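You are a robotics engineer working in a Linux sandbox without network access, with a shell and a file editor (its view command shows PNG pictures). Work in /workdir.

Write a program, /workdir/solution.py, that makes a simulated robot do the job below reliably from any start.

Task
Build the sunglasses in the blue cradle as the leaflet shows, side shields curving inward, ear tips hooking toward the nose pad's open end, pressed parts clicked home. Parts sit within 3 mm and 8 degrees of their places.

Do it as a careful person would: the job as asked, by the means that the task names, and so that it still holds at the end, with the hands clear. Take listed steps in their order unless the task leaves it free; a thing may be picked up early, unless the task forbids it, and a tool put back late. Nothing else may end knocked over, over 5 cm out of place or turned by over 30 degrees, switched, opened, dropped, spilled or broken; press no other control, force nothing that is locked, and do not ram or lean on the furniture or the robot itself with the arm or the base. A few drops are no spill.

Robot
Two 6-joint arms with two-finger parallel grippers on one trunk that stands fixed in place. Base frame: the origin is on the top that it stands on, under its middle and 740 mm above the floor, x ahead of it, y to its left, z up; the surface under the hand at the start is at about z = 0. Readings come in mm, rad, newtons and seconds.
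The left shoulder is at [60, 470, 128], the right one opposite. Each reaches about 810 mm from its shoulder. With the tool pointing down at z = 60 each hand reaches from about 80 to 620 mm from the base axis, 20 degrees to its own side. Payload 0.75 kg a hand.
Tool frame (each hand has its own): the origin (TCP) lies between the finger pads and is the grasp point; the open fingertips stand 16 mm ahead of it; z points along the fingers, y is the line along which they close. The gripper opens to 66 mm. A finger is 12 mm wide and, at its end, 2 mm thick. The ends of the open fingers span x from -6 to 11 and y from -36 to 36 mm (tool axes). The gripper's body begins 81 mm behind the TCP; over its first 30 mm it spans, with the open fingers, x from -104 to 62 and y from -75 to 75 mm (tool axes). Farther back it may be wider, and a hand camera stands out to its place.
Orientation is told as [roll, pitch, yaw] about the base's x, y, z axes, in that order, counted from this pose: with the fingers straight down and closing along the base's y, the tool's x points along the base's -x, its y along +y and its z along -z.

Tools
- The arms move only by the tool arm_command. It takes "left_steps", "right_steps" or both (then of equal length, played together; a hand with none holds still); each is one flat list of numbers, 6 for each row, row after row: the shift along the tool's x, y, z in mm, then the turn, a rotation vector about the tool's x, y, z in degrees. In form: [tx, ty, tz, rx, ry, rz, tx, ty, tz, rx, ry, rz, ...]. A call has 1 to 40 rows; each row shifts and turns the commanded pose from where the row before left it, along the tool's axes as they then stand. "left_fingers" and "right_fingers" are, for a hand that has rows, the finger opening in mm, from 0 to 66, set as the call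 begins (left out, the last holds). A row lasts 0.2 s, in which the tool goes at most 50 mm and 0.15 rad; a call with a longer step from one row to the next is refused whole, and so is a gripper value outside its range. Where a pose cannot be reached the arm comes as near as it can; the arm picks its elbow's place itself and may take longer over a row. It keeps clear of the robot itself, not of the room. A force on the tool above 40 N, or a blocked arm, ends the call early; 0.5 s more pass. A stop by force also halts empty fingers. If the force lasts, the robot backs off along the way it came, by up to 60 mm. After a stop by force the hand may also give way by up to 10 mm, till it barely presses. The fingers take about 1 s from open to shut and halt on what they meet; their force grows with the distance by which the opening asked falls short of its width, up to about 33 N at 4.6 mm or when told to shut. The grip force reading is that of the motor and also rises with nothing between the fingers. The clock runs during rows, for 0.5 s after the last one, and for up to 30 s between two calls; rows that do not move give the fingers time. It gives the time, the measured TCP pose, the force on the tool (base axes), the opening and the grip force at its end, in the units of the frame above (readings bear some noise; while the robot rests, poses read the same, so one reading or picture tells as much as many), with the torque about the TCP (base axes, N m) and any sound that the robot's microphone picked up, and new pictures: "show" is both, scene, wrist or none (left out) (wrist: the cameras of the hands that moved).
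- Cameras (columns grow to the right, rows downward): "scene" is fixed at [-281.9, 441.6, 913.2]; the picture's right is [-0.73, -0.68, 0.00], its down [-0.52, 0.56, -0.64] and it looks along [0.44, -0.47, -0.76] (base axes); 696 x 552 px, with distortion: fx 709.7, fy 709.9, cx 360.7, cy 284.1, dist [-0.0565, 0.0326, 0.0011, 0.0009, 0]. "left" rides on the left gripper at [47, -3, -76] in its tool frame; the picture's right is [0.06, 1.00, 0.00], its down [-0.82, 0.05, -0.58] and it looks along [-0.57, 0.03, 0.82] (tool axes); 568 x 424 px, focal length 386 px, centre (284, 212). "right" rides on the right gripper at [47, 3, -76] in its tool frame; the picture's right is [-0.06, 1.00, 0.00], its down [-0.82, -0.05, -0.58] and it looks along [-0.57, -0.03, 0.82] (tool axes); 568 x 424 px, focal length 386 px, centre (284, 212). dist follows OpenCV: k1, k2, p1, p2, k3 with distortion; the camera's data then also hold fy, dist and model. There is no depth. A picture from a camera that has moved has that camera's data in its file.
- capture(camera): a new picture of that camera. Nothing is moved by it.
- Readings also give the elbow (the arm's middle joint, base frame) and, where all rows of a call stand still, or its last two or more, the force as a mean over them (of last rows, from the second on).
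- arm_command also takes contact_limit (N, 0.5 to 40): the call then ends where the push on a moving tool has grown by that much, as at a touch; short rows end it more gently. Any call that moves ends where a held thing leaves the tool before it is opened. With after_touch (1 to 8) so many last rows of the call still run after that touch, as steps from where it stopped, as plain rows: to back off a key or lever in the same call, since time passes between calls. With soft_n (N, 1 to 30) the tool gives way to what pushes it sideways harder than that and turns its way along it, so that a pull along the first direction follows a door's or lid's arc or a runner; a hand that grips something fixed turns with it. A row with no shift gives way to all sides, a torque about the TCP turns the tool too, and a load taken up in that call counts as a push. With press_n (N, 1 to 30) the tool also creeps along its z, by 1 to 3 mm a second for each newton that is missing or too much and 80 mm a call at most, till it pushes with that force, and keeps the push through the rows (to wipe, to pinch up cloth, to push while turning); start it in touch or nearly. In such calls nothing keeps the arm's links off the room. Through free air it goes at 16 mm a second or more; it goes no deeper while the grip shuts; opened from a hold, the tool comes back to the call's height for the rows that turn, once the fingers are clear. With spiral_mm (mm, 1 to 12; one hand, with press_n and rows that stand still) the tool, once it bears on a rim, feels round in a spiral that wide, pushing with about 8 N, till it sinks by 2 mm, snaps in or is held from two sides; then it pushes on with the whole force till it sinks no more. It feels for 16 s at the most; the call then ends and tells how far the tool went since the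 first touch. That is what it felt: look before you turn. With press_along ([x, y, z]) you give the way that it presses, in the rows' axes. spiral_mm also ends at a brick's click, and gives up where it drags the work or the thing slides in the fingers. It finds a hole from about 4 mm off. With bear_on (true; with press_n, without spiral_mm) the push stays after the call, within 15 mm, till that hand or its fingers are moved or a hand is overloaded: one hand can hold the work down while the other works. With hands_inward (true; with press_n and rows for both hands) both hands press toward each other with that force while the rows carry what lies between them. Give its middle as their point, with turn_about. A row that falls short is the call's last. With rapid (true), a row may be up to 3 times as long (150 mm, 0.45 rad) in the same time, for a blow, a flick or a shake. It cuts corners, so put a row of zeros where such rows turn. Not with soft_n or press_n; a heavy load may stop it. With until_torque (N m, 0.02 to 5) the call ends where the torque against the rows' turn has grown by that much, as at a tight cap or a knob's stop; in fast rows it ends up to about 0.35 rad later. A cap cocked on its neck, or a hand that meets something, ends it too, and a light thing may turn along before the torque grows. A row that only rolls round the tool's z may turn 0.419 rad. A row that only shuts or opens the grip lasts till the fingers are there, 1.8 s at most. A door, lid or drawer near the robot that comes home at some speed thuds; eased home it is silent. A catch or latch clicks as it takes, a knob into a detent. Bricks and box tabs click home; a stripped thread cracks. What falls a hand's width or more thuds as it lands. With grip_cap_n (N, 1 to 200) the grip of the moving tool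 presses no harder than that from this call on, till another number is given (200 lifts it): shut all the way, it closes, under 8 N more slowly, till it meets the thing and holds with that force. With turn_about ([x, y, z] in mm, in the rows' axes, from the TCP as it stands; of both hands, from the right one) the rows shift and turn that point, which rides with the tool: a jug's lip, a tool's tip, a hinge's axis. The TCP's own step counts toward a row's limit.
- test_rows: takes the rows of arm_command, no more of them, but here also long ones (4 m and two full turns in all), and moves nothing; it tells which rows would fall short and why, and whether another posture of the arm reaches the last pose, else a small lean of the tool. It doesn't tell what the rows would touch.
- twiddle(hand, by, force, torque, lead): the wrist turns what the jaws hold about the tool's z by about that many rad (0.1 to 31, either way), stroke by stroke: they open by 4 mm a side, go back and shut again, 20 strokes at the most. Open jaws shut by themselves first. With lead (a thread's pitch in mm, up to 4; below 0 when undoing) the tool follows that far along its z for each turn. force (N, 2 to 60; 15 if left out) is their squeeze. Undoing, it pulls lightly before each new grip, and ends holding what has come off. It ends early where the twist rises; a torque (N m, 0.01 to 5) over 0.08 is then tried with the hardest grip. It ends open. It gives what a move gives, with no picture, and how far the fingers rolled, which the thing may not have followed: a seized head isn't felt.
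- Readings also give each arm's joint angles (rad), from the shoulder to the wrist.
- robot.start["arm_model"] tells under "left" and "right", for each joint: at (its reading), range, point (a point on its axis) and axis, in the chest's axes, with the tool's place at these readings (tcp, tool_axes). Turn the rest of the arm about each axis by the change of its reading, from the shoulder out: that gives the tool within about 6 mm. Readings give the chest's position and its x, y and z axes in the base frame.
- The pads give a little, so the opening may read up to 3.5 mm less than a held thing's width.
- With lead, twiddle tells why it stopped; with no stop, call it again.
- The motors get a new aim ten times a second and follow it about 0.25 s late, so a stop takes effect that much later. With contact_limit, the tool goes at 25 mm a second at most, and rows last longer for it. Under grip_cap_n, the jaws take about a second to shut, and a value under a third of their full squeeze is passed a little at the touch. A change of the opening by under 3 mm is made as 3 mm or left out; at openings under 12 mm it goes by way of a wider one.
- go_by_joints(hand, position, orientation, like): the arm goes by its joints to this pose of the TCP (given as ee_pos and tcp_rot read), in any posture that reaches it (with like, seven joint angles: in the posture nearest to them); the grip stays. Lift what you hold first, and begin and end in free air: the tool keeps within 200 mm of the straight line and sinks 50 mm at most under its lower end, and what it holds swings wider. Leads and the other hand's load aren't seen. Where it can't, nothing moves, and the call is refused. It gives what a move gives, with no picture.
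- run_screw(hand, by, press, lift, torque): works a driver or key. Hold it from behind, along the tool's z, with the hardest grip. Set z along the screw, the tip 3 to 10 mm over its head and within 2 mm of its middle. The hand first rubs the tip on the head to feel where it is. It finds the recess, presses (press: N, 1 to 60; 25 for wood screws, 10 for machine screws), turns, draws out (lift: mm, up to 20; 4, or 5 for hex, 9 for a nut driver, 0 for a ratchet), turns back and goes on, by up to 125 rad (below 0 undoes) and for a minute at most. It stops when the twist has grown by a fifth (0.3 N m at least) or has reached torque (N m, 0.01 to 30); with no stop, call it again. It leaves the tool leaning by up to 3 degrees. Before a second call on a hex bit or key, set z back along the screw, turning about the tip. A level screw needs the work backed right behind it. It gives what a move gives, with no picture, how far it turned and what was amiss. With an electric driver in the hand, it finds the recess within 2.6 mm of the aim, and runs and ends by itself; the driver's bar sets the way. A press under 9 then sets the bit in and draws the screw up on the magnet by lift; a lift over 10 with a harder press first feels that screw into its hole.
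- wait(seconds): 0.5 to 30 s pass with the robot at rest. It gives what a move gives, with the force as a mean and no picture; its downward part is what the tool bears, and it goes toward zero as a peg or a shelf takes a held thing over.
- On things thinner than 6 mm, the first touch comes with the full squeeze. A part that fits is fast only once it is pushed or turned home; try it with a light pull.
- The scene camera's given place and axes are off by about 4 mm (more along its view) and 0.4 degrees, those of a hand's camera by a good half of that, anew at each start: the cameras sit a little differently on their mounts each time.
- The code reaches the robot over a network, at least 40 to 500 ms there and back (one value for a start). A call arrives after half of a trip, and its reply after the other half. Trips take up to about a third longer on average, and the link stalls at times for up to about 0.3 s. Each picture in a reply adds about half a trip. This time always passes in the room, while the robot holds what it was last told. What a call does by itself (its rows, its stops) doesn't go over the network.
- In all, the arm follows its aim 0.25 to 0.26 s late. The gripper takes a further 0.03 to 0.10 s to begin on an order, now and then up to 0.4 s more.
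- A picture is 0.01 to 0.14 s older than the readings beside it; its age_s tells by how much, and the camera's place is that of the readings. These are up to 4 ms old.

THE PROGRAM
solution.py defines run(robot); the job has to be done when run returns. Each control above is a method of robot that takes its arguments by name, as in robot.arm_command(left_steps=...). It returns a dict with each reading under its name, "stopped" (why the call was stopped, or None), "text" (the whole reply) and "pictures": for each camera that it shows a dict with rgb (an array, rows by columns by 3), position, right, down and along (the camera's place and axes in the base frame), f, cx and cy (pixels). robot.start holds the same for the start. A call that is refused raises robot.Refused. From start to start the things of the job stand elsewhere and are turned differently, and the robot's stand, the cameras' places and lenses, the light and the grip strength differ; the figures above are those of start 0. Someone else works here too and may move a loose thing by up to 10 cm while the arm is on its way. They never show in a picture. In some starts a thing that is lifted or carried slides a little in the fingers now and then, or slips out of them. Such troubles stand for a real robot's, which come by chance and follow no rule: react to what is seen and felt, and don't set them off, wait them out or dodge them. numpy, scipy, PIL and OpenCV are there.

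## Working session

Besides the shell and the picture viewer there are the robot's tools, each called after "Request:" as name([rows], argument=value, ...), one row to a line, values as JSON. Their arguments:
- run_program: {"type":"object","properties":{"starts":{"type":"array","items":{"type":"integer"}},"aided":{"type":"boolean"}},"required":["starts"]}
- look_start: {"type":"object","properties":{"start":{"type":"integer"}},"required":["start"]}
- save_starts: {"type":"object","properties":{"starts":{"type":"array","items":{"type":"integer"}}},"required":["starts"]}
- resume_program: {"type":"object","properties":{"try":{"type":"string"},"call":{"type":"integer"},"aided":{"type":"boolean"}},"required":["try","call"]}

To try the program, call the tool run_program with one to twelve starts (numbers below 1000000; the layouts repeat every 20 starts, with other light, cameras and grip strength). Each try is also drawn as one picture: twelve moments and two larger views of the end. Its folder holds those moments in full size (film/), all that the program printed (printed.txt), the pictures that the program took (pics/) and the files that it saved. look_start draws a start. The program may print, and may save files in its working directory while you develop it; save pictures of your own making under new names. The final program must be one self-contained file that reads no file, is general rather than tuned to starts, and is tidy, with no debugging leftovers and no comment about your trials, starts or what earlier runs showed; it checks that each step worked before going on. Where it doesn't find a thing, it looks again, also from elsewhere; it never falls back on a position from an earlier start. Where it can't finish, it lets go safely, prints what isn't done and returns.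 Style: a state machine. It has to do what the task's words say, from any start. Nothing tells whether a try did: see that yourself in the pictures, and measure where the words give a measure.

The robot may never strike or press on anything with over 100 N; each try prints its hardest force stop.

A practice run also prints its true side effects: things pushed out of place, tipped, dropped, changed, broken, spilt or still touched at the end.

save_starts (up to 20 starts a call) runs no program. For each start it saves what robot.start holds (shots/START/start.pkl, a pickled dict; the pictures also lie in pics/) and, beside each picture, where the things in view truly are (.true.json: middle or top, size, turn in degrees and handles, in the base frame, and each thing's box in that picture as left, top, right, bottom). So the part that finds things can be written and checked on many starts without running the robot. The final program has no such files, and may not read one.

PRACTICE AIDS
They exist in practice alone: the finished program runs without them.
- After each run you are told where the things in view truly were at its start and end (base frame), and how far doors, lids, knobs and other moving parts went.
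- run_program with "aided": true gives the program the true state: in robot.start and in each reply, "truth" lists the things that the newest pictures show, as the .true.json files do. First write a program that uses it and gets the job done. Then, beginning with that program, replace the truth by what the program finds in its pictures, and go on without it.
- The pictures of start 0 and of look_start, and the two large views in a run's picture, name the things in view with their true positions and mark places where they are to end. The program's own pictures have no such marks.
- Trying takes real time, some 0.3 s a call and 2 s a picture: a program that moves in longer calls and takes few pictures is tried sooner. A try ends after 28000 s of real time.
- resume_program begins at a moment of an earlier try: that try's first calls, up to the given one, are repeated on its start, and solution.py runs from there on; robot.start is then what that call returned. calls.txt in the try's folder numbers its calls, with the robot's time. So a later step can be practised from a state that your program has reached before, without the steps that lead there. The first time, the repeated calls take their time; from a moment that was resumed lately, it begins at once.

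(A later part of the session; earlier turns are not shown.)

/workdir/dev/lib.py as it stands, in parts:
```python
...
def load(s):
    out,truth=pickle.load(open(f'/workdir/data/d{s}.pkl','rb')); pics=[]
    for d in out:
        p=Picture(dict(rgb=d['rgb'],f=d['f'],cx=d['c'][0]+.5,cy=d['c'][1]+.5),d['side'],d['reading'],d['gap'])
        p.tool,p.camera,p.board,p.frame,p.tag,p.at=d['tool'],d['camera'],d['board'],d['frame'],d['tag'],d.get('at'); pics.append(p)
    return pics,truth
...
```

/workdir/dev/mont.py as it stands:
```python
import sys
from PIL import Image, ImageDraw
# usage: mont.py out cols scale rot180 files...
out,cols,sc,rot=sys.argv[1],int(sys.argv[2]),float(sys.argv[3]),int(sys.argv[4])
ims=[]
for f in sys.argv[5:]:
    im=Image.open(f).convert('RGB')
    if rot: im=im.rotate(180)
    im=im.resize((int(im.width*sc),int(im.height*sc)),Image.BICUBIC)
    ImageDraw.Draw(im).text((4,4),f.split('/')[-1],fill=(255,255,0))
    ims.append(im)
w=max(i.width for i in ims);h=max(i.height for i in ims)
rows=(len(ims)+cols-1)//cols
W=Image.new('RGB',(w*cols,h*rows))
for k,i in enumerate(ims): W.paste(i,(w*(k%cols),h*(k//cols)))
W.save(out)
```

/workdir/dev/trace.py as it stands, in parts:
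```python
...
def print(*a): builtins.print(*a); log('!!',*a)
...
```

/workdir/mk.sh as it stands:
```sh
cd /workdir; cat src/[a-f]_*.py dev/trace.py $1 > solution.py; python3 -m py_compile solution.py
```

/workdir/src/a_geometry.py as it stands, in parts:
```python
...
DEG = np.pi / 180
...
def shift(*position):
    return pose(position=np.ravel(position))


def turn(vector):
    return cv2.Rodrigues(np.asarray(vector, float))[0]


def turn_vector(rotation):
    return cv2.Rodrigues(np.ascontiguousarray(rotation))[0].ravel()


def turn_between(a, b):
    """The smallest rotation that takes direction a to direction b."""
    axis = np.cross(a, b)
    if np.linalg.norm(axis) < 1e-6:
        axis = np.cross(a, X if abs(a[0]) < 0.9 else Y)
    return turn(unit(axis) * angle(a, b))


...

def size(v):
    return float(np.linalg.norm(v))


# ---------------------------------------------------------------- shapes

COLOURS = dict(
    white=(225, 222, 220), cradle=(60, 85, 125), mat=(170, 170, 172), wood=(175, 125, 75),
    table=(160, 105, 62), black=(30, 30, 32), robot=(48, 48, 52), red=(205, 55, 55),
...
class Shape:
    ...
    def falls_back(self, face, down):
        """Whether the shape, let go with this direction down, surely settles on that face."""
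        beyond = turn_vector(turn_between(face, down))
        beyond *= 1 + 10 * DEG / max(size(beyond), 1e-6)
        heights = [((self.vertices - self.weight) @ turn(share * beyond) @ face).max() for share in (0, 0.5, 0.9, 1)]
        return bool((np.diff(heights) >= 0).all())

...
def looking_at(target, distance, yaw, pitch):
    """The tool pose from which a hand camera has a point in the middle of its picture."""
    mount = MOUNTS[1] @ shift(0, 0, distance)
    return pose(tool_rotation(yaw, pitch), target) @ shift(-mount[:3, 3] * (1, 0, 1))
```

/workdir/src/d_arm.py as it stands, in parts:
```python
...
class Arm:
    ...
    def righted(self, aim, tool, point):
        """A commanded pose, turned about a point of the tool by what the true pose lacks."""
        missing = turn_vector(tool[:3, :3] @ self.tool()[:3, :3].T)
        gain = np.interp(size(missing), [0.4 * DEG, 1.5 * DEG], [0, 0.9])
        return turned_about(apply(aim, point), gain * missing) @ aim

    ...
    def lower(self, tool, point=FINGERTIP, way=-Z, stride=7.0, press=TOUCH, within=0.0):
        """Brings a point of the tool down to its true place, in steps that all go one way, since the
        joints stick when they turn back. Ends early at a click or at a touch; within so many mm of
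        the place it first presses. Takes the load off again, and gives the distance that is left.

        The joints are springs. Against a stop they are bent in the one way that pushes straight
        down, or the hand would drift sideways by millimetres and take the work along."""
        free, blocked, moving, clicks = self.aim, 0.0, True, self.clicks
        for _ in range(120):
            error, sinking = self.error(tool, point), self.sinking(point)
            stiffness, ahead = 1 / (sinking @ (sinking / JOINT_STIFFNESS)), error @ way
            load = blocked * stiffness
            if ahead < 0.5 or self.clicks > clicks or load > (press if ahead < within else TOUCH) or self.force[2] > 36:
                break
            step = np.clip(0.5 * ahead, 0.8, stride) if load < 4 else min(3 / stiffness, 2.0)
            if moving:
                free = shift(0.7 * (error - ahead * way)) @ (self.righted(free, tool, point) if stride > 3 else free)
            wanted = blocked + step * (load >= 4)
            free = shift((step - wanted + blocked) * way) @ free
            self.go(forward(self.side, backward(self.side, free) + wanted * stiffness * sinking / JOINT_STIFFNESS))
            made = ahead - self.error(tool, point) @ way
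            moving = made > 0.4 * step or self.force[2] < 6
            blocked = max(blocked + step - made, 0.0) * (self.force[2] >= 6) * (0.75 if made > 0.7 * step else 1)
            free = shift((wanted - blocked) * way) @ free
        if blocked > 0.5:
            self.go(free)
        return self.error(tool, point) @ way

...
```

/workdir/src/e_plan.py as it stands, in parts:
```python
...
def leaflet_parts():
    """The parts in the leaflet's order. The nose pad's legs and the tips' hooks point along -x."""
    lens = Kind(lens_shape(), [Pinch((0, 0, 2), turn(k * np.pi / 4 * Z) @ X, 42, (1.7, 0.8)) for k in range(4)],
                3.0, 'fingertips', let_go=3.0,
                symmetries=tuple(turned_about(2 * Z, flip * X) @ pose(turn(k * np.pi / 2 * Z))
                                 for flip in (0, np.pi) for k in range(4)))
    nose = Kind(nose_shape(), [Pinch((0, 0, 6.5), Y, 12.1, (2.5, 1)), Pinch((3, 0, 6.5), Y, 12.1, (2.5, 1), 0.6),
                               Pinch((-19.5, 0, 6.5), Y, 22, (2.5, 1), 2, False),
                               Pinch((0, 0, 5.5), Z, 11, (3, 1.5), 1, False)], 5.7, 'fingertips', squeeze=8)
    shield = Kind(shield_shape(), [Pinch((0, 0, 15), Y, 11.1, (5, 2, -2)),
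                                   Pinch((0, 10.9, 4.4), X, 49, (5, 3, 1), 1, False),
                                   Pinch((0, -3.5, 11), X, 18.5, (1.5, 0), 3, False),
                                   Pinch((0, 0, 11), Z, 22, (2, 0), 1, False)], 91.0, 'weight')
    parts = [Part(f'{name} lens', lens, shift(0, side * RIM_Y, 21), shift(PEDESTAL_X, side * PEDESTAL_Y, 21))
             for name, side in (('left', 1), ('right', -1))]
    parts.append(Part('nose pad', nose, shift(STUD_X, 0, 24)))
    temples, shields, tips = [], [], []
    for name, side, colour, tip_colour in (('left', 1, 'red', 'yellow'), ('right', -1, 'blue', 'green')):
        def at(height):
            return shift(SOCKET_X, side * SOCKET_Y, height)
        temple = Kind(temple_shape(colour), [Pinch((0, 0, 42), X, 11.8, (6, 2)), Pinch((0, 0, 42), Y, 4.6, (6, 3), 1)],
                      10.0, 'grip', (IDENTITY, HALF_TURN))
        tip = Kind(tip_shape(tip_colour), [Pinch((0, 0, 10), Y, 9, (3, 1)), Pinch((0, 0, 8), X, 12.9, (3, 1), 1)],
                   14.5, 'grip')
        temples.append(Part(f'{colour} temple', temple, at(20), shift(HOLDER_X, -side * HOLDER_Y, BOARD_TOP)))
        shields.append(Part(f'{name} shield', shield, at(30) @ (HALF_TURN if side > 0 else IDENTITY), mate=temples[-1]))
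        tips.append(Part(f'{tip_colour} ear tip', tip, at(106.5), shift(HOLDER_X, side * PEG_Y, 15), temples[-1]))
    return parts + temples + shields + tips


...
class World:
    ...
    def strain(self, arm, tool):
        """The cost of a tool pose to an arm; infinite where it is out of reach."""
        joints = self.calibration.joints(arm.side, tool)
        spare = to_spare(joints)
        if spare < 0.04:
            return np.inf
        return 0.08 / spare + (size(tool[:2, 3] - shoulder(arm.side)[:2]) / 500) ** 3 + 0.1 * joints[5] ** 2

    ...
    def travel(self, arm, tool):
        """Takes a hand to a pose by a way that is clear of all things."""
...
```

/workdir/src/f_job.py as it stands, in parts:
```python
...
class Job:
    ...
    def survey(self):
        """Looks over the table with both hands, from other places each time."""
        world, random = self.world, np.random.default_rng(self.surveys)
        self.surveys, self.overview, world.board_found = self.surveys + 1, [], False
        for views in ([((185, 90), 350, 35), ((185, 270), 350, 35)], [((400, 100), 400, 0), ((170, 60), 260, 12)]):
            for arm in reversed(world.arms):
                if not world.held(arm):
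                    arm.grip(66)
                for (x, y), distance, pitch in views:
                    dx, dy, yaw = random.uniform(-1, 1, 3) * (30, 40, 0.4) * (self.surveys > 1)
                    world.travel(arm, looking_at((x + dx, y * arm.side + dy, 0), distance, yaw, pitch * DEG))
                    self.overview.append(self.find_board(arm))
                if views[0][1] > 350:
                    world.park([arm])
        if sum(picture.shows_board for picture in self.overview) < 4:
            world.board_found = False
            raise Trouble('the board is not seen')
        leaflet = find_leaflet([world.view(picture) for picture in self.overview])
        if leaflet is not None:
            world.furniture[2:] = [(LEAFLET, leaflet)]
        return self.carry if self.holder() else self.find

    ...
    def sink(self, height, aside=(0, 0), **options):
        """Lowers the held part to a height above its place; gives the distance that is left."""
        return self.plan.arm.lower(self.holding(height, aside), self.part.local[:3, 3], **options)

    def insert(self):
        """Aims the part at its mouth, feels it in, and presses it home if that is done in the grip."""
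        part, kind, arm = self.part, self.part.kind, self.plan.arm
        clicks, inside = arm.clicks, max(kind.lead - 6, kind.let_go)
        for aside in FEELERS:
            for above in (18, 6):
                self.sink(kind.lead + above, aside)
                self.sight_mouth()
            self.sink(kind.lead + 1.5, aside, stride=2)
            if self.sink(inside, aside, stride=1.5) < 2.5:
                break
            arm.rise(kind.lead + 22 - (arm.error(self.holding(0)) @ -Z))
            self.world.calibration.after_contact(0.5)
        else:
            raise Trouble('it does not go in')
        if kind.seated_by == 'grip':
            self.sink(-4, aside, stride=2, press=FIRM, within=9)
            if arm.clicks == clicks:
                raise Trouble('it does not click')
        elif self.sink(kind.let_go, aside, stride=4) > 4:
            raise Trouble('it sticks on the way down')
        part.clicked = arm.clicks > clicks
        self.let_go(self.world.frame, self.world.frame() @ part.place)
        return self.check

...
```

```bash
cd /workdir && grep anchor runs/029_start22/log.txt; python3 - <<'E'
import pickle,numpy as np
np.set_printoptions(precision=2,suppress=True,linewidth=220)
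out=pickle.load(open('runs/029_start22/rec.pkl','rb'))
import collections
g=collections.defaultdict(list)
for s,n,q,qr,p,pa in out: g[s,n].append((q,qr,p,pa))
for (s,n),v in g.items():
    q,qr,p,pa=map(np.array,zip(*v))
    if n.startswith('pl'):
        print(s,n); print('  x',(p-p[0])[:,0]); print('  y',(p-p[0])[:,1]); print('  z',(p-p[0])[:,2])
    else:
        print(s,n,'mean',(p-pa).mean(0),'sd',(p-pa).std(0),'joint sd mrad',(qr-q).std(0)*1000,'mean',(qr-q).mean(0)*1000)
E
```

```text
 anchor lag [2.14 0.19 2.13 -0.12 0.29 -0.15]
 anchored True [-0.05 1.18 -2.16 -0.29 -0.4 -0.14]
 anchor lag [1.62 0.5 -1.38 -0.01 -0.22 -0.02]
 anchored True [1.52 0.5 -1.58 -0.01 -0.22 -0.02]
 anchor lag [-2.67 -0.88 -18.64 0.65 -2.28 0.15]
 anchored True [-2.57 -0.88 -18.24 0.65 -2.28 0.15]
 anchor lag [-2.81 0.67 -19.82 -0.66 -2.32 -0.24]
 anchored True [-2.81 0.67 -19.42 -0.66 -2.32 -0.24]
-1 ret1 mean [  0.59  -1.47 -11.54] sd [0.44 0.35 0.29] joint sd mrad [0.97 0.86 1.32 0.9  1.74 2.45] mean [-2.14 21.24  5.91 -0.08 -0.71 -0.09]
-1 ret3 mean [  0.8   -1.54 -11.21] sd [0.76 0.63 0.66] joint sd mrad [1.87 0.86 1.92 1.15 3.81 2.3 ] mean [-2.41 18.37  9.27 -0.55 -4.59  0.96]
-1 slow mean [  0.77  -1.54 -10.14] sd [0.46 0.58 0.39] joint sd mrad [1.26 0.97 1.44 1.26 1.87 1.81] mean [-2.32 15.91  9.48 -0.61 -4.78  0.24]
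-1 deg mean [-0.45 -1.93 -9.17] sd [0.38 0.27 0.43] joint sd mrad [0.82 0.48 1.36 0.93 2.05 1.33] mean [ 0.57 14.31  8.84 -1.93 -0.57 -0.12]
-1 plunge0
  x [ 0.   -0.1  -0.1  -0.3  -0.3  -0.3  -0.3  -0.1   0.11 -0.09 -0.09  0.11 -0.29 -0.19 -0.19 -0.09]
  y [ 0.    0.03  0.13 -0.6  -0.57 -0.37 -0.37  0.16  0.49  0.89  0.79  0.69  0.49  0.19  0.19  0.19]
  z [ 0.   -0.81 -1.21 -3.7  -3.81 -3.91 -4.11 -4.11 -4.62 -5.52 -5.72 -7.32 -8.32 -9.02 -9.32 -9.52]
-1 plunge1
  x [ 0.    0.   -0.2  -0.5  -0.4  -0.3  -0.38 -0.38 -0.58 -0.38 -0.38 -0.48 -0.68 -0.48 -0.78 -0.68]
  y [0.   0.13 0.86 0.23 0.26 0.58 1.21 1.31 1.34 1.34 1.14 1.04 1.14 1.14 0.94 0.84]
  z [  0.    -0.51  -1.51  -4.01  -5.31  -5.72  -6.52  -8.12  -9.43 -10.73 -11.83 -12.53 -14.43 -16.73 -17.53 -19.43]
-1 plunge2
  x [ 0.    0.2   0.11  0.21  0.44  0.44  0.55  0.24  0.34  0.28 -0.02  0.49  0.39  0.19  0.32  0.12]
  y [ 0.   -0.04 -0.12 -0.62  0.24 -0.26  0.42 -0.61 -1.11 -0.32 -1.02 -0.27 -0.64 -0.84 -1.03 -1.13]
  z [  0.    -3.01  -5.02  -8.12  -8.43 -11.43 -12.75 -15.94 -19.44 -20.36 -22.66 -23.67 -26.97 -29.37 -32.48 -35.78]
1 ret1 mean [ -1.08   0.5  -12.18] sd [0.77 0.29 0.47] joint sd mrad [1.54 1.27 2.43 1.06 1.94 1.68] mean [-2.32 21.63  7.33  0.95 -4.27 -0.28]
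1 ret3 mean [ -1.83   0.94 -11.58] sd [0.58 0.6  0.57] joint sd mrad [1.43 1.   1.2  0.96 3.98 1.58] mean [-3.15 19.3   8.94 -0.04 -3.14  0.61]
1 slow mean [ -1.91   0.78 -10.26] sd [0.53 0.58 0.45] joint sd mrad [1.29 0.96 1.93 1.41 2.38 1.29] mean [-2.86 16.31  9.14 -1.3  -4.06  1.05]
1 deg mean [-0.57  1.64 -9.24] sd [0.53 0.68 0.74] joint sd mrad [1.58 0.6  2.72 1.03 2.46 2.12] mean [ 0.13 15.13  7.61 -0.49 -0.22  0.32]
1 plunge0
  x [ 0.   -0.    0.1   0.19  0.49  0.59  0.99  1.09  1.32  1.32  1.42  1.42  1.32  2.02  1.82  1.82]
  y [ 0.    0.12  0.32  0.22  0.2   0.4   0.52  0.4  -0.13 -0.03 -0.03  0.07  0.07  0.37  0.57  0.7 ]
  z [ 0.   -0.1  -0.8  -1.3  -1.7  -2.5  -3.3  -3.5  -3.71 -3.91 -5.11 -5.51 -6.01 -7.11 -8.61 -8.9 ]
1 plunge1
  x [ 0.   -0.1   0.   -0.2  -0.4  -0.4  -0.5  -0.4  -0.4  -0.26 -0.27 -0.26 -0.26 -0.16 -0.36 -0.26]
  y [ 0.    0.2  -0.13  0.17  1.    1.2   1.42  0.97  0.64  0.09  0.32  0.39  0.49  0.26  0.36  0.46]
  z [  0.    -2.2   -2.41  -4.31  -6.8   -7.5   -9.5   -9.91  -9.81 -10.02 -12.02 -13.22 -14.22 -14.43 -16.53 -17.53]
1 plunge2
  x [0.   0.6  0.21 0.03 0.21 0.25 0.35 0.67 0.37 0.57 0.47 0.47 0.15 0.17 0.05 0.07]
  y [ 0.   -0.86 -0.49 -0.49  0.31 -0.45 -0.37 -0.93 -0.83 -0.76 -0.56 -0.86 -0.23  0.04  0.07  0.24]
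  z [  0.    -0.61  -3.62  -5.52  -9.52 -11.03 -13.23 -14.35 -16.85 -19.95 -22.45 -25.15 -28.75 -30.75 -34.85 -37.55]
```

```bash
cd /workdir && python3 - <<'E'
def sub(p,a,b):
    s=open(p).read(); assert s.count(a)==1,(p,a,s.count(a)); open(p,'w').write(s.replace(a,b))
sub('src/d_arm.py','''            if moving:
                free = shift(0.7 * (error - ahead * way)) @ (self.righted(free, tool, point) if stride > 3 else free)
''','''            if load < 4:
                aside = beyond(error - ahead * way, 0.15 if moving else 0.7)
                free = shift(0.8 * aside) @ (self.righted(free, tool, point) if stride > 3 and moving else free)
''')
sub('src/a_geometry.py','''def size(v):
    return float(np.linalg.norm(v))
''','''def size(v):
    return float(np.linalg.norm(v))


def beyond(v, slack):
    """The part of a vector that is longer than a slack."""
    return v * (1 - slack / max(size(v), slack))
''')
sub('src/a_geometry.py','''        beyond = turn_vector(turn_between(face, down))
        beyond *= 1 + 10 * DEG / max(size(beyond), 1e-6)
        heights = [((self.vertices - self.weight) @ turn(share * beyond) @ face).max() for share in (0, 0.5, 0.9, 1)]''','''        tipped = turn_vector(turn_between(face, down))
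        tipped *= 1 + 10 * DEG / max(size(tipped), 1e-6)
        heights = [((self.vertices - self.weight) @ turn(share * tipped) @ face).max() for share in (0, 0.5, 0.9, 1)]''')
sub('src/e_plan.py',"42, (1.7, 0.8)) for k in range(4)],\n                3.0, 'fingertips', let_go=3.0,","42, (1, -0.5)) for k in range(4)],\n                3.0, 'fingertips', let_go=4.0,")
sub('src/f_job.py','''                    dx, dy, yaw = random.uniform(-1, 1, 3) * (30, 40, 0.4) * (self.surveys > 1)
                    world.travel(arm, looking_at((x + dx, y * arm.side + dy, 0), distance, yaw, pitch * DEG))
''','''                    strays = random.uniform(-1, 1, (4, 3)) * (30, 40, 0.4) * (self.surveys > 1)
                    tools = [looking_at((x + dx, y * arm.side + dy, 0), distance, yaw, pitch * DEG) for dx, dy, yaw in strays]
                    world.travel(arm, min(tools, key=lambda tool: world.strain(arm, tool)))
''')
sub('src/f_job.py','''            self.sink(kind.lead + 1.5, aside, stride=2)
''','''            self.sink(max(kind.lead + 1.5, kind.let_go), aside, stride=2)
''')
E
sh mk.sh
```

```text
(no output)
```

Request:
run_program(starts=[0], aided=true)

```text
start 0: the program ran to its end; ended at 904 s after 715 calls; force stops 0; side effects: none; picture: runs/030_start0/film.png
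truly, at the start (base frame, mm): black side shield middle [132.0, 35.0, 20.0], turned 50.0 degrees; black side shield middle [261.0, 64.0, 20.0], turned 47.0 degrees; brown lens middle [120.0, 100.0, 23.0], turned -90.0 degrees; red temple arm middle [230.0, -163.0, 59.0], turned -90.0 degrees; yellow ear tip middle [222.0, 175.0, 39.0], turned -90.0 degrees; brown lens middle [120.0, -160.0, 23.0], turned -90.0 degrees; blue temple arm middle [230.0, 107.0, 59.0], turned -90.0 degrees; green ear tip middle [222.0, -235.0, 39.0], turned -90.0 degrees; orange nose pad middle [265.0, 193.0, 14.0], turned -91.0 degrees; white frame front middle [195.0, -30.0, 24.0], turned -90.0 degrees; sunglasses board middle [175.0, -30.0, 17.0], turned -90.0 degrees; sunglasses leaflet middle [514.0, -69.0, 133.0], turned -79.0 degrees
truly, at the end (base frame, mm): black side shield middle [131.0, 36.0, 20.0], turned 50.0 degrees; black side shield middle [181.0, 142.0, 20.0], turned 90.0 degrees; brown lens middle [195.0, 5.0, 23.0], turned -90.0 degrees; red temple arm middle [199.0, 37.0, 71.0], turned -90.0 degrees; yellow ear tip middle [221.0, 175.0, 39.0], turned -91.0 degrees; brown lens middle [195.0, -63.0, 23.0], turned -92.0 degrees; blue temple arm middle [199.0, -95.0, 71.0], turned -90.0 degrees; green ear tip middle [222.0, -234.0, 39.0], turned -90.0 degrees; orange nose pad middle [194.0, -28.0, 30.0], turned -93.0 degrees; white frame front middle [195.0, -29.0, 24.0], turned -90.0 degrees; sunglasses leaflet middle [514.0, -69.0, 133.0], turned -79.0 degrees; sunglasses board middle [175.0, -30.0, 17.0], turned -90.0 degrees
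left shield: the red temple is not seen
left shield: the red temple is not seen
left shield: the red temple is not seen
left shield: the red temple is not seen
left shield: the red temple is not seen
left shield: the red temple is not seen
left shield: the red temple is not seen
left shield: the red temple is not seen
left shield: the red temple is not seen
left shield: the red temple is not seen
Not done: left shield, right shield, yellow ear tip, green ear tip
```

```bash
cd /workdir; L=runs/030_start0/log.txt; n=$(grep -n 'choose \[right lens' $L | tail -1 | cut -d: -f1); tail -n +$n $L | cut -c1-330 | head -190
```

```text
== choose [right lens] t=313 call=215 cpu=20
 travel right to [260. -400. 230.] err [1.3 -1.8 3.9]
 plan left pinch [0. 1. 0.] 12.1 tilt 2>0 cost 3.8 
== pick [nose pad] t=317 call=216 cpu=20
 grip 23.1 -> 23.0
 travel left to [273. 195. 70.] err [2.7 -1.4 5.8]
 lower left -0.1 err [0.2 -0.58] rot [-0.02 0.04 -0.11] n 4 F [4.4 -5. 2.2] gap 23.0
 pic 31 L True [(0, 0.67, 36), (24, 1.0, 36)] board [191.38 -28.48] 0.4 frame [-0.52 -0.67 -0.07]
 track orange moved [0.38 0.27 -0.18] [-1.09 -0.71 -0.07] at [79.73 224.16 8.6 ] out 0.22/0.24 filled 1.00
 lower left 0.4 err [0.63 -0.35] rot [0.16 -0.06 -0.38] n 5 F [1. -0.3 5.4] gap 23.0
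 pic 32 L True [(0, 1.0, 37)] board [191.24 -28.61] 0.4 frame [-0.52 -0.67 -0.07]
 track orange moved [0.43 0.02 -0.62] [-0.47 0.85 -0.05] at [80.09 224.12 7.85] out 0.30/0.40 filled 1.00
 lower left -0.0 err [0.07 -0.89] rot [-0.21 0.15 -0.03] n 6 F [-0.4 -0.5 4.8] gap 23.0
 grip 0 -> 10.1
== lift [nose pad] t=344 call=237 cpu=20
 pic 33 L True [(0, 1.0, 31)] board [191.16 -28.82] 0.4 frame [-0.52 -0.67 -0.07]
 track orange moved [0.34 0.61 -1.06] [-0.69 -3.44 -0.78] at [80.94 226.09 7.37] out 0.49/0.66 filled 0.89
 track orange moved [4.36 0.26 -7.88] [-2.37 -17.95 -0.83] at [85.85 225.59 2.98] out 0.36/0.52 filled 1.00
 rise 50 n 10 worst [1.83 1.28] gap 10.1
 pic 34 L True [(0, 0.97, 38)] board [191.71 -28.23] 0.5 frame [-0.52 -0.67 -0.07]
 track orange moved [0.25 0.24 -0.29] [0.72 1.17 -0.7 ] at [82.15 224.1 58.03] out 0.43/0.56 filled 0.86
 track orange moved [0.37 -0.6 -3.76] [-3.21 -7.47 0.12] at [82.91 223.09 56. ] out 0.63/0.64 filled 0.97
== carry [nose pad] t=357 call=249 cpu=21
 travel left to [203. -29. 89.] err [0.9 -4.3 7.4]
== insert [nose pad] t=363 call=251 cpu=21
 lower left -1.2 err [-0.22 0.03] rot [-0.15 0.02 -0.05] n 3 F [2.1 -10. 3.6] gap 10.1
 pic 35 L True [(0, 0.38, 228), (24, 0.92, 222)] board [192.02 -28.51] 0.5 frame [0.39 0.5 0.38]
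 track orange moved [-0.09 -0.27 -0.59] [-7.38 -1.46 1.4 ] at [6.22 -2.01 45.87] out 0.38/0.48 filled 0.89
 track orange moved [0.24 -0.49 -4.02] [-2.89 -9.08 0.96] at [7.14 -1.87 43.66] out 0.56/0.56 filled 0.97
 lower left -0.0 err [-1.25 0.36] rot [0.24 -0. -0.07] n 6 F [0.2 0.6 3.2] gap 12.1
 pic 36 L True [(0, 0.98, 172)] board [192.14 -28.82] 0.5 frame [0.35 0.71 0.27]
 track orange moved [0.17 -0.66 0.21] [1.51 4.78 0.82] at [8.36 0.05 35.24] out 0.88/0.91 filled 1.00
 lower left -3.7 err [0.28 -1.07] rot [-8.8 -6.41 0.94] n 2 F [3.7 -11.5 2.3] gap 12.1
 steps -0.6,-0.1,-3.7/4 0.3,-1.1,3.7/2
 lower left -0.6 err [-0.08 0.62] rot [-8.4 -6.24 1.04] n 10 F [3.5 -15.1 9.9] gap 12.1
 steps 0.3,-1.1,-3.0/0 0.3,-1.0,-3.0/0 0.1,-0.1,-2.9/3 0.2,0.3,-2.1/4 0.2,0.6,-1.1/4 0.2,0.6,-0.9/5 0.1,0.8,-0.8/7 0.1,0.8,-0.6/5 -0.2,0.8,-0.7/8 -0.1,0.6,0.6/10
 lower left -0.6 err [-0.08 0.62] rot [-8.4 -6.24 1.04] n 0 F [3.5 -15.1 9.9] gap 12.1
 grip 19.1 -> 19.1
 rise 40 n 8 worst [1.14 2.2 ] gap 19.1
== check [nose pad] t=398 call=283 cpu=23
 pic 37 L True [(0, 0.91, 305)] board [192.51 -29.45] 0.5 frame [0.85 -0.15 -0.14]
 track orange moved [-0. 0.26 1.26] [-2.28 -1.73 -3.23] at [7.64 -0.45 25.54] out 0.89/0.90 filled 1.00
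== press [nose pad] t=399 call=284 cpu=23
 grip 0 -> 0.0
 travel left to [204. -30. 93.] err [0.2 -3.8 15.8]
 lower left -1.7 err [-0.07 -1.01] rot [0.49 0.15 0.13] n 7 F [2. -7.1 0.9] gap 0.0
 pic 38 L True [(0, 0.98, 224)] board [192.39 -29.34] 0.4 frame [0.9 -0.24 -0.1 ]
 lower left -0.4 err [-0.3 0.17] rot [0.33 0.28 -0.04] n 5 F [-3.1 8.7 1.1] gap 0.0
 reply ['heard: snap']
 lower left 5.2 err [-0.26 0.07] rot [0.44 0.22 -0.21] n 12 F [1.7 -6. 8.1] gap 0.0
 steps -0.2,0.2,-9.2/5 -0.3,0.4,-7.7/5 -0.6,0.3,-6.1/9 -0.6,0.5,-6.0/12 -0.6,0.5,-6.0/13 -0.6,0.3,-5.9/8 -0.5,0.3,-6.0/15 -0.4,0.2,-6.0/12 -0.4,0.1,-5.9/15 -0.2,-0.0,-5.8/17 -0.0,0.2,-5.0/16 -0.3,0.1,-5.2/8
 rise 30 n 7 worst [0.8 2.17] gap 0.0
== check [nose pad] t=438 call=319 cpu=23
== choose [nose pad] t=438 call=319 cpu=23
 travel left to [260. 400. 230.] err [-0.6 -0.7 2.6]
 plan right pinch [1. 0. 0.] 11.8 tilt 0>0 cost 3.3 
== pick [red temple] t=442 call=320 cpu=24
 grip 27.8 -> 28.1
 travel right to [228. -161. 162.] err [0.4 0.9 6.9]
 lower left 0.5 err [0.45 -0.16] rot [0.56 -0.27 0.08] n 3 F [4.3 7.8 2.8] gap 28.1
 pic 39 R True [(0, 0.93, 464)] board [192.36 -27.93] 0.5 frame [0.22 -0.04 -0.2 ]
 track red moved [-0.06 1.38 -0.34] [-1.96 0.23 1.32] at [35.01 -135.19 8.35] out 0.57/0.68 filled 1.00
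 lower left 0.2 err [0.43 0.24] rot [0.12 0.17 0.41] n 14 F [-1.2 -0.3 4.3] gap 28.1
 pic 40 R True [(0, 0.92, 250)] board [192.77 -27.72] 0.5 frame [0. -0.08 -0.21]
 track red moved [-0.14 0.68 0.19] [1.11 -0.69 -2.72] at [35.68 -133.49 8.52] out 0.82/0.84 filled 1.00
 lower left 0.4 err [0.38 0.36] rot [0.35 0.1 -0.08] n 6 F [1.6 1.5 4.7] gap 28.1
 grip 0 -> 10.9
== lift [red temple] t=479 call=349 cpu=24
 pic 41 R True [(0, 0.96, 146)] board [192.8 -27.79] 0.5 frame [-0.04 -0.09 -0.18]
 track red moved [-0.07 -0.66 -0.26] [-0.04 -0.37 -0.53] at [35.61 -133.85 8.37] out 0.70/0.83 filled 1.00
 rise 50 n 11 worst [0.77 1.09] gap 10.9
 pic 42 R True [(0, 0.88, 178)] board [192.98 -27.7 ] 0.5 frame [0.03 -0.09 -0.31]
 track red moved [0.05 0.16 -0.3 ] [-0.35 0.08 0.43] at [35.48 -132.94 59.08] out 0.76/0.87 filled 1.00
== carry [red temple] t=493 call=362 cpu=25
 travel right to [197. 42. 127.] err [0.4 1.6 10.8]
== insert [red temple] t=498 call=364 cpu=26
 lower left -0.9 err [-0.3 0.21] rot [0.42 -0.22 0.25] n 6 F [3.4 12.3 3.5] gap 10.9
 pic 43 R True [(0, 0.88, 163)] board [193.13 -27.08] 0.5 frame [0.09 -0.2 -0.32]
 track red moved [0.06 0.23 -0.34] [-0.37 0.12 0.17] at [3.4 65.12 46.57] out 0.66/0.88 filled 1.00
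 lower left 0.4 err [-0.33 0.32] rot [-0.15 -0.34 0.3 ] n 5 F [3.1 10.2 3.2] gap 10.9
 pic 44 R True [(0, 0.88, 159)] board [193.16 -27.12] 0.5 frame [0.13 -0.18 -0.33]
 track red moved [0.08 -0.05 -0.05] [-0.15 0.13 0.36] at [4.22 65.82 36.28] out 0.70/0.86 filled 1.00
 lower left -0.3 err [0.9 0.21] rot [-0.46 -0.3 0.15] n 3 F [2.2 10.3 2.9] gap 10.9
 steps -0.1,-0.3,-4.5/2 0.7,-0.6,-2.7/3 0.9,0.2,0.3/3
 lower left -1.7 err [0.04 0.36] rot [-0.86 -0.22 0.24] n 8 F [2.5 13.7 3.1] gap 10.9
 steps 0.8,0.2,-6.7/0 0.6,-0.3,-6.6/2 0.7,-0.7,-6.0/3 -0.2,-1.0,-4.4/4 -0.0,-0.1,-1.9/3 -0.1,-0.4,-1.2/3 -0.1,-0.3,-1.0/3 0.0,0.4,1.7/3
 reply ['heard: snap']
 lower left 3.3 err [-0.15 -0.48] rot [-1.15 0.03 -0.04] n 12 F [-2.9 -7.7 0. ] gap 10.9
 steps 0.0,0.4,-6.2/4 0.0,-0.1,-5.1/3 -0.0,-0.3,-4.1/8 -0.0,-0.7,-4.0/11 -0.1,-0.8,-4.1/9 -0.2,-0.7,-4.1/9 -0.2,-0.7,-4.1/10 -0.2,-0.7,-4.1/8 -0.2,-0.5,-4.1/9 -0.1,-0.3,-3.9/16 -0.2,-0.4,-3.3/18 -0.1,-0.5,-3.3/0
 grip 27.8 -> 27.7
 rise 90 n 21 worst [0.57 1.41] gap 27.7
== check [red temple] t=558 call=422 cpu=27
== choose [red temple] t=558 call=422 cpu=27
 travel right to [260. -400. 230.] err [1.4 0.7 2. ]
 plan left pinch [1. 0. 0.] 11.8 tilt 10>10 cost 4.2 
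== pick [blue temple] t=562 call=423 cpu=27
 grip 27.8 -> 28.1
 travel left to [227. 106. 163.] err [4.1 -4.7 7.8]
 lower left -2.0 err [-0.87 0.17] rot [-0.16 0.06 0.1 ] n 3 F [3.9 -9.3 3.7] gap 28.1
 pic 45 L True [(0, 0.86, 457)] board [193.26 -28.3 ] 0.5 frame [0.19 -0.52 -0.28]
 track blue moved [0.28 1.08 -0.25] [-2.26 0.12 1.77] at [34.36 134.77 8.44] out 0.67/0.74 filled 1.00
 lower left -0.0 err [1.16 -0.78] rot [0.17 0.02 -0.11] n 13 F [-0.1 0.8 3.8] gap 28.1
 pic 46 L True [(0, 0.93, 409)] board [193.22 -28.52] 0.5 frame [0.15 -0.59 -0.28]
 track blue moved [-0.27 -0.01 0.16] [-0.67 -0.7 -0.03] at [34.73 134.24 8.63] out 0.71/0.78 filled 0.99
 lower left -0.2 err [0.15 0.29] rot [-0.38 -0. -0.25] n 6 F [1. -0.7 5. ] gap 28.1
 grip 0 -> 10.9
== lift [blue temple] t=599 call=451 cpu=28
 pic 47 L True [(0, 0.98, 217)] board [193.21 -28.6 ] 0.5 frame [0.12 -0.56 -0.3 ]
 track blue moved [-0.02 -0.13 0.62] [-0.25 -1.07 -0.99] at [34.71 133.97 9.47] out 0.48/0.61 filled 0.94
 track blue moved [0.19 -1.3 -0.91] [3.13 -0.51 -2.45] at [34.43 135.76 7.85] out 0.51/0.68 filled 0.95
 rise 50 n 11 worst [1.27 1.1 ] gap 10.9
 pic 48 L True [(0, 0.8, 158)] board [193.38 -27.99] 0.6 frame [0.16 -0.46 -0.23]
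 track blue moved [0.08 -0.51 -0.71] [1.74 0.62 0.1 ] at [34.73 133.1 59.43] out 0.52/0.63 filled 0.99
 track blue moved [-0.06 0.48 -0.26] [0.84 0.46 0.07] at [34.74 133.3 59.89] out 0.54/0.63 filled 0.98
== carry [blue temple] t=613 call=464 cpu=30
 travel left to [198. -96. 127.] err [0. -1. 11.5]
== insert [blue temple] t=620 call=466 cpu=30
 lower left -0.2 err [0.14 -0.73] rot [-0.23 -0.05 -0.15] n 4 F [7.4 -26.6 1.4] gap 10.9
 pic 49 L True [(0, 0.87, 142)] board [193.13 -27.97] 0.6 frame [0.37 -0.62 -0.02]
 track blue moved [0.02 -0.1 -0.74] [1.16 0.74 1.47] at [3.4 -65.03 47.27] out 0.63/0.69 filled 0.99
 track blue moved [0.08 -0.37 -0.67] [1.5 0.8 2.36] at [3.42 -64.99 47.34] out 0.65/0.70 filled 0.99
 lower left -0.9 err [-0.61 1.19] rot [0.51 0.14 -0.04] n 10 F [1.7 -11.8 3.9] gap 10.9
 pic 50 L True [(0, 0.93, 133)] board [193.02 -27.96] 0.6 frame [0.47 -0.65 -0.01]
 track blue moved [0.05 0.1 -0.58] [1.05 0.84 1.28] at [4.67 -66.86 34.38] out 0.59/0.66 filled 0.99
 track blue moved [0.05 -0. -0.68] [1.16 0.82 1.8 ] at [4.7 -66.86 34.28] out 0.64/0.68 filled 0.99
 lower left -1.1 err [-0.25 -0.4 ] rot [0.32 -0.16 0.29] n 1 F [4.8 -15.7 3.1] gap 10.9
 steps -0.2,-0.4,1.1/3
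 lower left 0.4 err [0.17 -0.05] rot [0.44 -0.16 0.23] n 10 F [-3.6 16.6 0.3] gap 10.9
 steps -0.2,-0.1,-6.1/3 -0.4,0.3,-6.0/3 -0.1,0.1,-3.7/3 0.1,-0.6,-1.2/3 0.2,-0.7,-1.1/2 0.2,-0.6,-1.1/-1 0.2,-0.4,-1.1/1 0.2,-0.3,-1.1/-2 0.2,-0.2,-1.1/-1 0.2,-0.0,-0.4/0
 reply ['heard: snap']
 lower left 4.3 err [0.44 -2.03] rot [1.83 0.29 0.35] n 14 F [3.5 -13.8 10.9] gap 10.9
 steps -0.1,0.6,-7.9/0 -0.4,1.1,-6.4/3 -0.5,2.3,-5.8/10 -0.5,2.5,-5.7/12 -0.5,2.3,-5.6/5 -0.3,2.1,-5.6/11 -0.4,1.8,-5.3/13 -0.3,1.7,-5.3/13 -0.1,1.4,-5.8/14 0.1,0.9,-5.8/14 0.4,-1.9,-4.9/10 0.5,-1.9,-4.8/16 0.7,-1.9,-4.2/19 0.4,-2.0,-4.3/11
 grip 27.8 -> 27.7
 rise 100 n 22 worst [0.93 1.63] gap 27.7
== check [blue temple] t=685 call=530 cpu=31
== choose [blue temple] t=685 call=530 cpu=31
 travel left to [260. 400. 230.] err [0.5 -0.9 1.5]
 plan left pinch [0. 1. 0.] 11.1 tilt 10>10 cost 5.4 
== pick [left shield] t=690 call=531 cpu=32
 grip 27.1 -> 27.7
 travel left to [265. 65. 89.] err [3.1 -2.9 7.2]
 lower left -2.4 err [0.1 -0.53] rot [0. -0.07 0.27] n 3 F [5.7 -11.3 0.6] gap 27.7
 pic 51 L True [(0, 0.65, 82), (24, 0.62, 77), (50, 0.66, 82)] board [192.29 -28.38] 0.5 frame [0.33 -0.03 -0.17]
 track black moved [0.35 0.47 0.09] [-0.27 0.22 -0.43] at [67.69 96.72 8.75] out 0.90/0.90 filled 0.98
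 lower left -0.5 err [0.05 0.57] rot [0.18 0.05 -0.01] n 6 F [2.5 -2.6 4.9] gap 27.7
 pic 52 L True [(0, 0.61, 66), (24, 0.82, 66)] board [192.31 -27.66] 0.5 frame [0.42 0. -0.01]
 track black moved [-0.09 -0.99 0.2 ] [0.47 -0.22 0.04] at [67.81 95.6 8.98] out 0.89/0.91 filled 0.99
 lower left -0.3 err [0.55 -0.73] rot [0.17 0. 0.03] n 5 F [0. 0.5 3.8] gap 27.7
 grip 0 -> 10.1
== lift [left shield] t=716 call=551 cpu=33
 pic 53 L True [(0, 0.77, 61)] board [192.66 -27.58] 0.5 frame [0.16 -0.07 0.07]
 track black moved [-0.07 -0.14 0.43] [-0.46 0.55 -0.34] at [67.98 95.78 9.58] out 0.79/0.82 filled 0.99
 rise 50 n 11 worst [0.54 1.05] gap 10.1
 pic 54 L True [(0, 0.52, 91), (24, 0.74, 95), (50, 0.74, 95)] board [193.14 -27.35] 0.5 frame [0.46 0.89 -0.09]
 track black moved [0.1 0.05 -0.16] [0.19 -0.43 0.1 ] at [67.15 94.02 60.05] out 0.99/1.00 filled 0.99
== carry [left shield] t=730 call=564 cpu=33
 travel left to [202. 40. 192.] err [0.3 0.3 15.1]
== insert [left shield] t=736 call=566 cpu=33
 lower left 0.4 err [0.45 0.4 ] rot [0.24 0.13 -0.16] n 9 F [4.8 -11.8 4.5] gap 10.1
 pic 55 L True [(0, 0.87, 349)] board [192.9 -26.91] 0.4 frame [0.67 0.63 0.07]
 track black moved [0.01 0.11 -0.08] [0.26 0.07 0.24] at [3.44 64.93 138.43] out 0.88/0.91 filled 0.99
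 track red NONE moved [0. 0. 0.] [0. 0. 0.] at [4. 66. 20.] out 0.00/0.00 filled 1.00
!! left shield: the red temple is not seen
== recover [left shield] t=746 call=576 cpu=34
 rise 30 n 5 worst [1.23 1.29] gap 10.1
== carry [left shield] t=752 call=581 cpu=34
 travel left to [202. 40. 192.] err [-0.7 -0.8 8.7]
== insert [left shield] t=755 call=583 cpu=34
 lower left -0.3 err [-0.02 0.34] rot [-0.47 -0.16 0.1 ] n 2 F [8. -19.3 3.2] gap 10.1
 pic 56 L True [(0, 0.85, 331)] board [193.11 -26.74] 0.4 frame [0.69 0.54 0.08]
 track black moved [0.03 0.1 -0.14] [0.23 -0.01 0.23] at [3.5 65.44 138.59] out 0.89/0.95 filled 0.99
 track red NONE moved [0. 0. 0.] [0. 0. 0.] at [4. 66. 20.] out 0.00/0.00 filled 1.00
!! left shield: the red temple is not seen
== recover [left shield] t=758 call=586 cpu=35
 rise 30 n 4 worst [1.02 1.88] gap 10.1
== carry [left shield] t=763 call=590 cpu=35
 travel left to [202. 40. 192.] err [0.4 -0.1 6. ]
== insert [left shield] t=765 call=592 cpu=35
 lower left -1.5 err [0.33 -0.16] rot [-0.93 -0.37 -0. ] n 2 F [7.3 -18.1 4.1] gap 10.1
 pic 57 L True [(0, 0.87, 321)] board [193.16 -26.69] 0.4 frame [0.71 0.49 0.08]
 track black moved [0.04 0.11 -0.12] [0.18 0.03 0.24] at [3.49 66.4 137.6 ] out 0.97/0.99 filled 0.99
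 track red NONE moved [0. 0. 0.] [0. 0. 0.] at [4. 66. 20.] out 0.00/0.00 filled 0.96
!! left shield: the red temple is not seen
== recover [left shield] t=768 call=595 cpu=36
 rise 30 n 5 worst [1.33 0.93] gap 10.1
== carry [left shield] t=774 call=600 cpu=36
 travel left to [202. 40. 192.] err [0. 0.6 6.8]
== insert [left shield] t=776 call=602 cpu=36
 lower left -1.1 err [-0.59 -0.2 ] rot [-0.8 -0.13 0.01] n 2 F [6.6 -15.5 4.3] gap 10.1
 pic 58 L True [(0, 0.87, 333)] board [193.27 -26.68] 0.4 frame [0.73 0.44 0.09]
```

```bash
cd /workdir && ls runs/030_start0 | head -150 | tr '\n' ' '; head -5 runs/030_start0/calls.txt; cd runs/030_start0; python3 ../../dev/mont.py /tmp/m.jpg 2 0.7 0 o055_1black.jpg o055_2red.jpg o033_1orange.jpg o034_1orange.jpg o035_1orange.jpg o036_1orange.jpg
```

```text
calls.txt film film.png log.txt o001_board.jpg o002_board.jpg o003_board.jpg o004_board.jpg o005_board.jpg o006_board.jpg o007_board.jpg o008_board.jpg o009_rec.jpg o010_rec.jpg o011_rec.jpg o012_rec.jpg o013_rec.jpg o014_rec.jpg o015_1brown.jpg o016_1brown.jpg o017_1brown.jpg o018_1brown.jpg o019_1brown.jpg o020_1brown.jpg o021_1brown.jpg o023_1brown.jpg o024_1brown.jpg o025_1brown.jpg o026_1brown.jpg o027_1brown.jpg o028_1brown.jpg o029_1brown.jpg o031_1orange.jpg o032_1orange.jpg o033_1orange.jpg o033_2orange.jpg o034_1orange.jpg o034_2orange.jpg o035_1orange.jpg o035_2orange.jpg o036_1orange.jpg o037_1orange.jpg o039_1red.jpg o040_1red.jpg o041_1red.jpg o042_1red.jpg o043_1red.jpg o044_1red.jpg o045_1blue.jpg o046_1blue.jpg o047_1blue.jpg o047_2blue.jpg o048_1blue.jpg o048_2blue.jpg o049_1blue.jpg o049_2blue.jpg o050_1blue.jpg o050_2blue.jpg o051_1black.jpg o052_1black.jpg o053_1black.jpg o054_1black.jpg o055_1black.jpg o055_2red.jpg o056_1black.jpg o056_2red.jpg o057_1black.jpg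 o057_2red.jpg o058_1black.jpg o058_2red.jpg o059_1black.jpg o059_2red.jpg o060_1black.jpg o060_2red.jpg o061_1black.jpg o061_2red.jpg o062_1black.jpg o062_2red.jpg o063_1black.jpg o063_2red.jpg o064_1black.jpg o064_2red.jpg pics printed.txt solution.py t015_1.pkl t016_1.pkl t017_1.pkl t018_1.pkl t019_1.pkl t020_1.pkl t021_1.pkl t023_1.pkl t024_1.pkl t025_1.pkl t026_1.pkl t027_1.pkl t028_1.pkl t029_1.pkl t031_1.pkl t032_1.pkl t033_1.pkl t033_2.pkl t034_1.pkl t034_2.pkl t035_1.pkl t035_2.pkl t036_1.pkl t037_1.pkl t039_1.pkl t040_1.pkl t041_1.pkl t042_1.pkl t043_1.pkl t044_1.pkl t045_1.pkl t046_1.pkl t047_1.pkl t047_2.pkl t048_1.pkl t048_2.pkl t049_1.pkl t049_2.pkl t050_1.pkl t050_2.pkl t051_1.pkl t052_1.pkl t053_1.pkl t054_1.pkl t055_1.pkl t055_2.pkl t056_1.pkl t056_2.pkl t057_1.pkl t057_2.pkl t058_1.pkl t058_2.pkl t059_1.pkl t059_2.pkl t060_1.pkl t060_2.pkl t061_1.pkl t061_2.pkl t062_1.pkl t062_2.pkl t063_1.pkl t063_2.pkl t064_1.pkl t064_2.pkl 1 1.3 s arm_command
2 4.3 s arm_command
3 5.2 s go_by_joints
4 6.2 s arm_command
5 9.2 s arm_command
```

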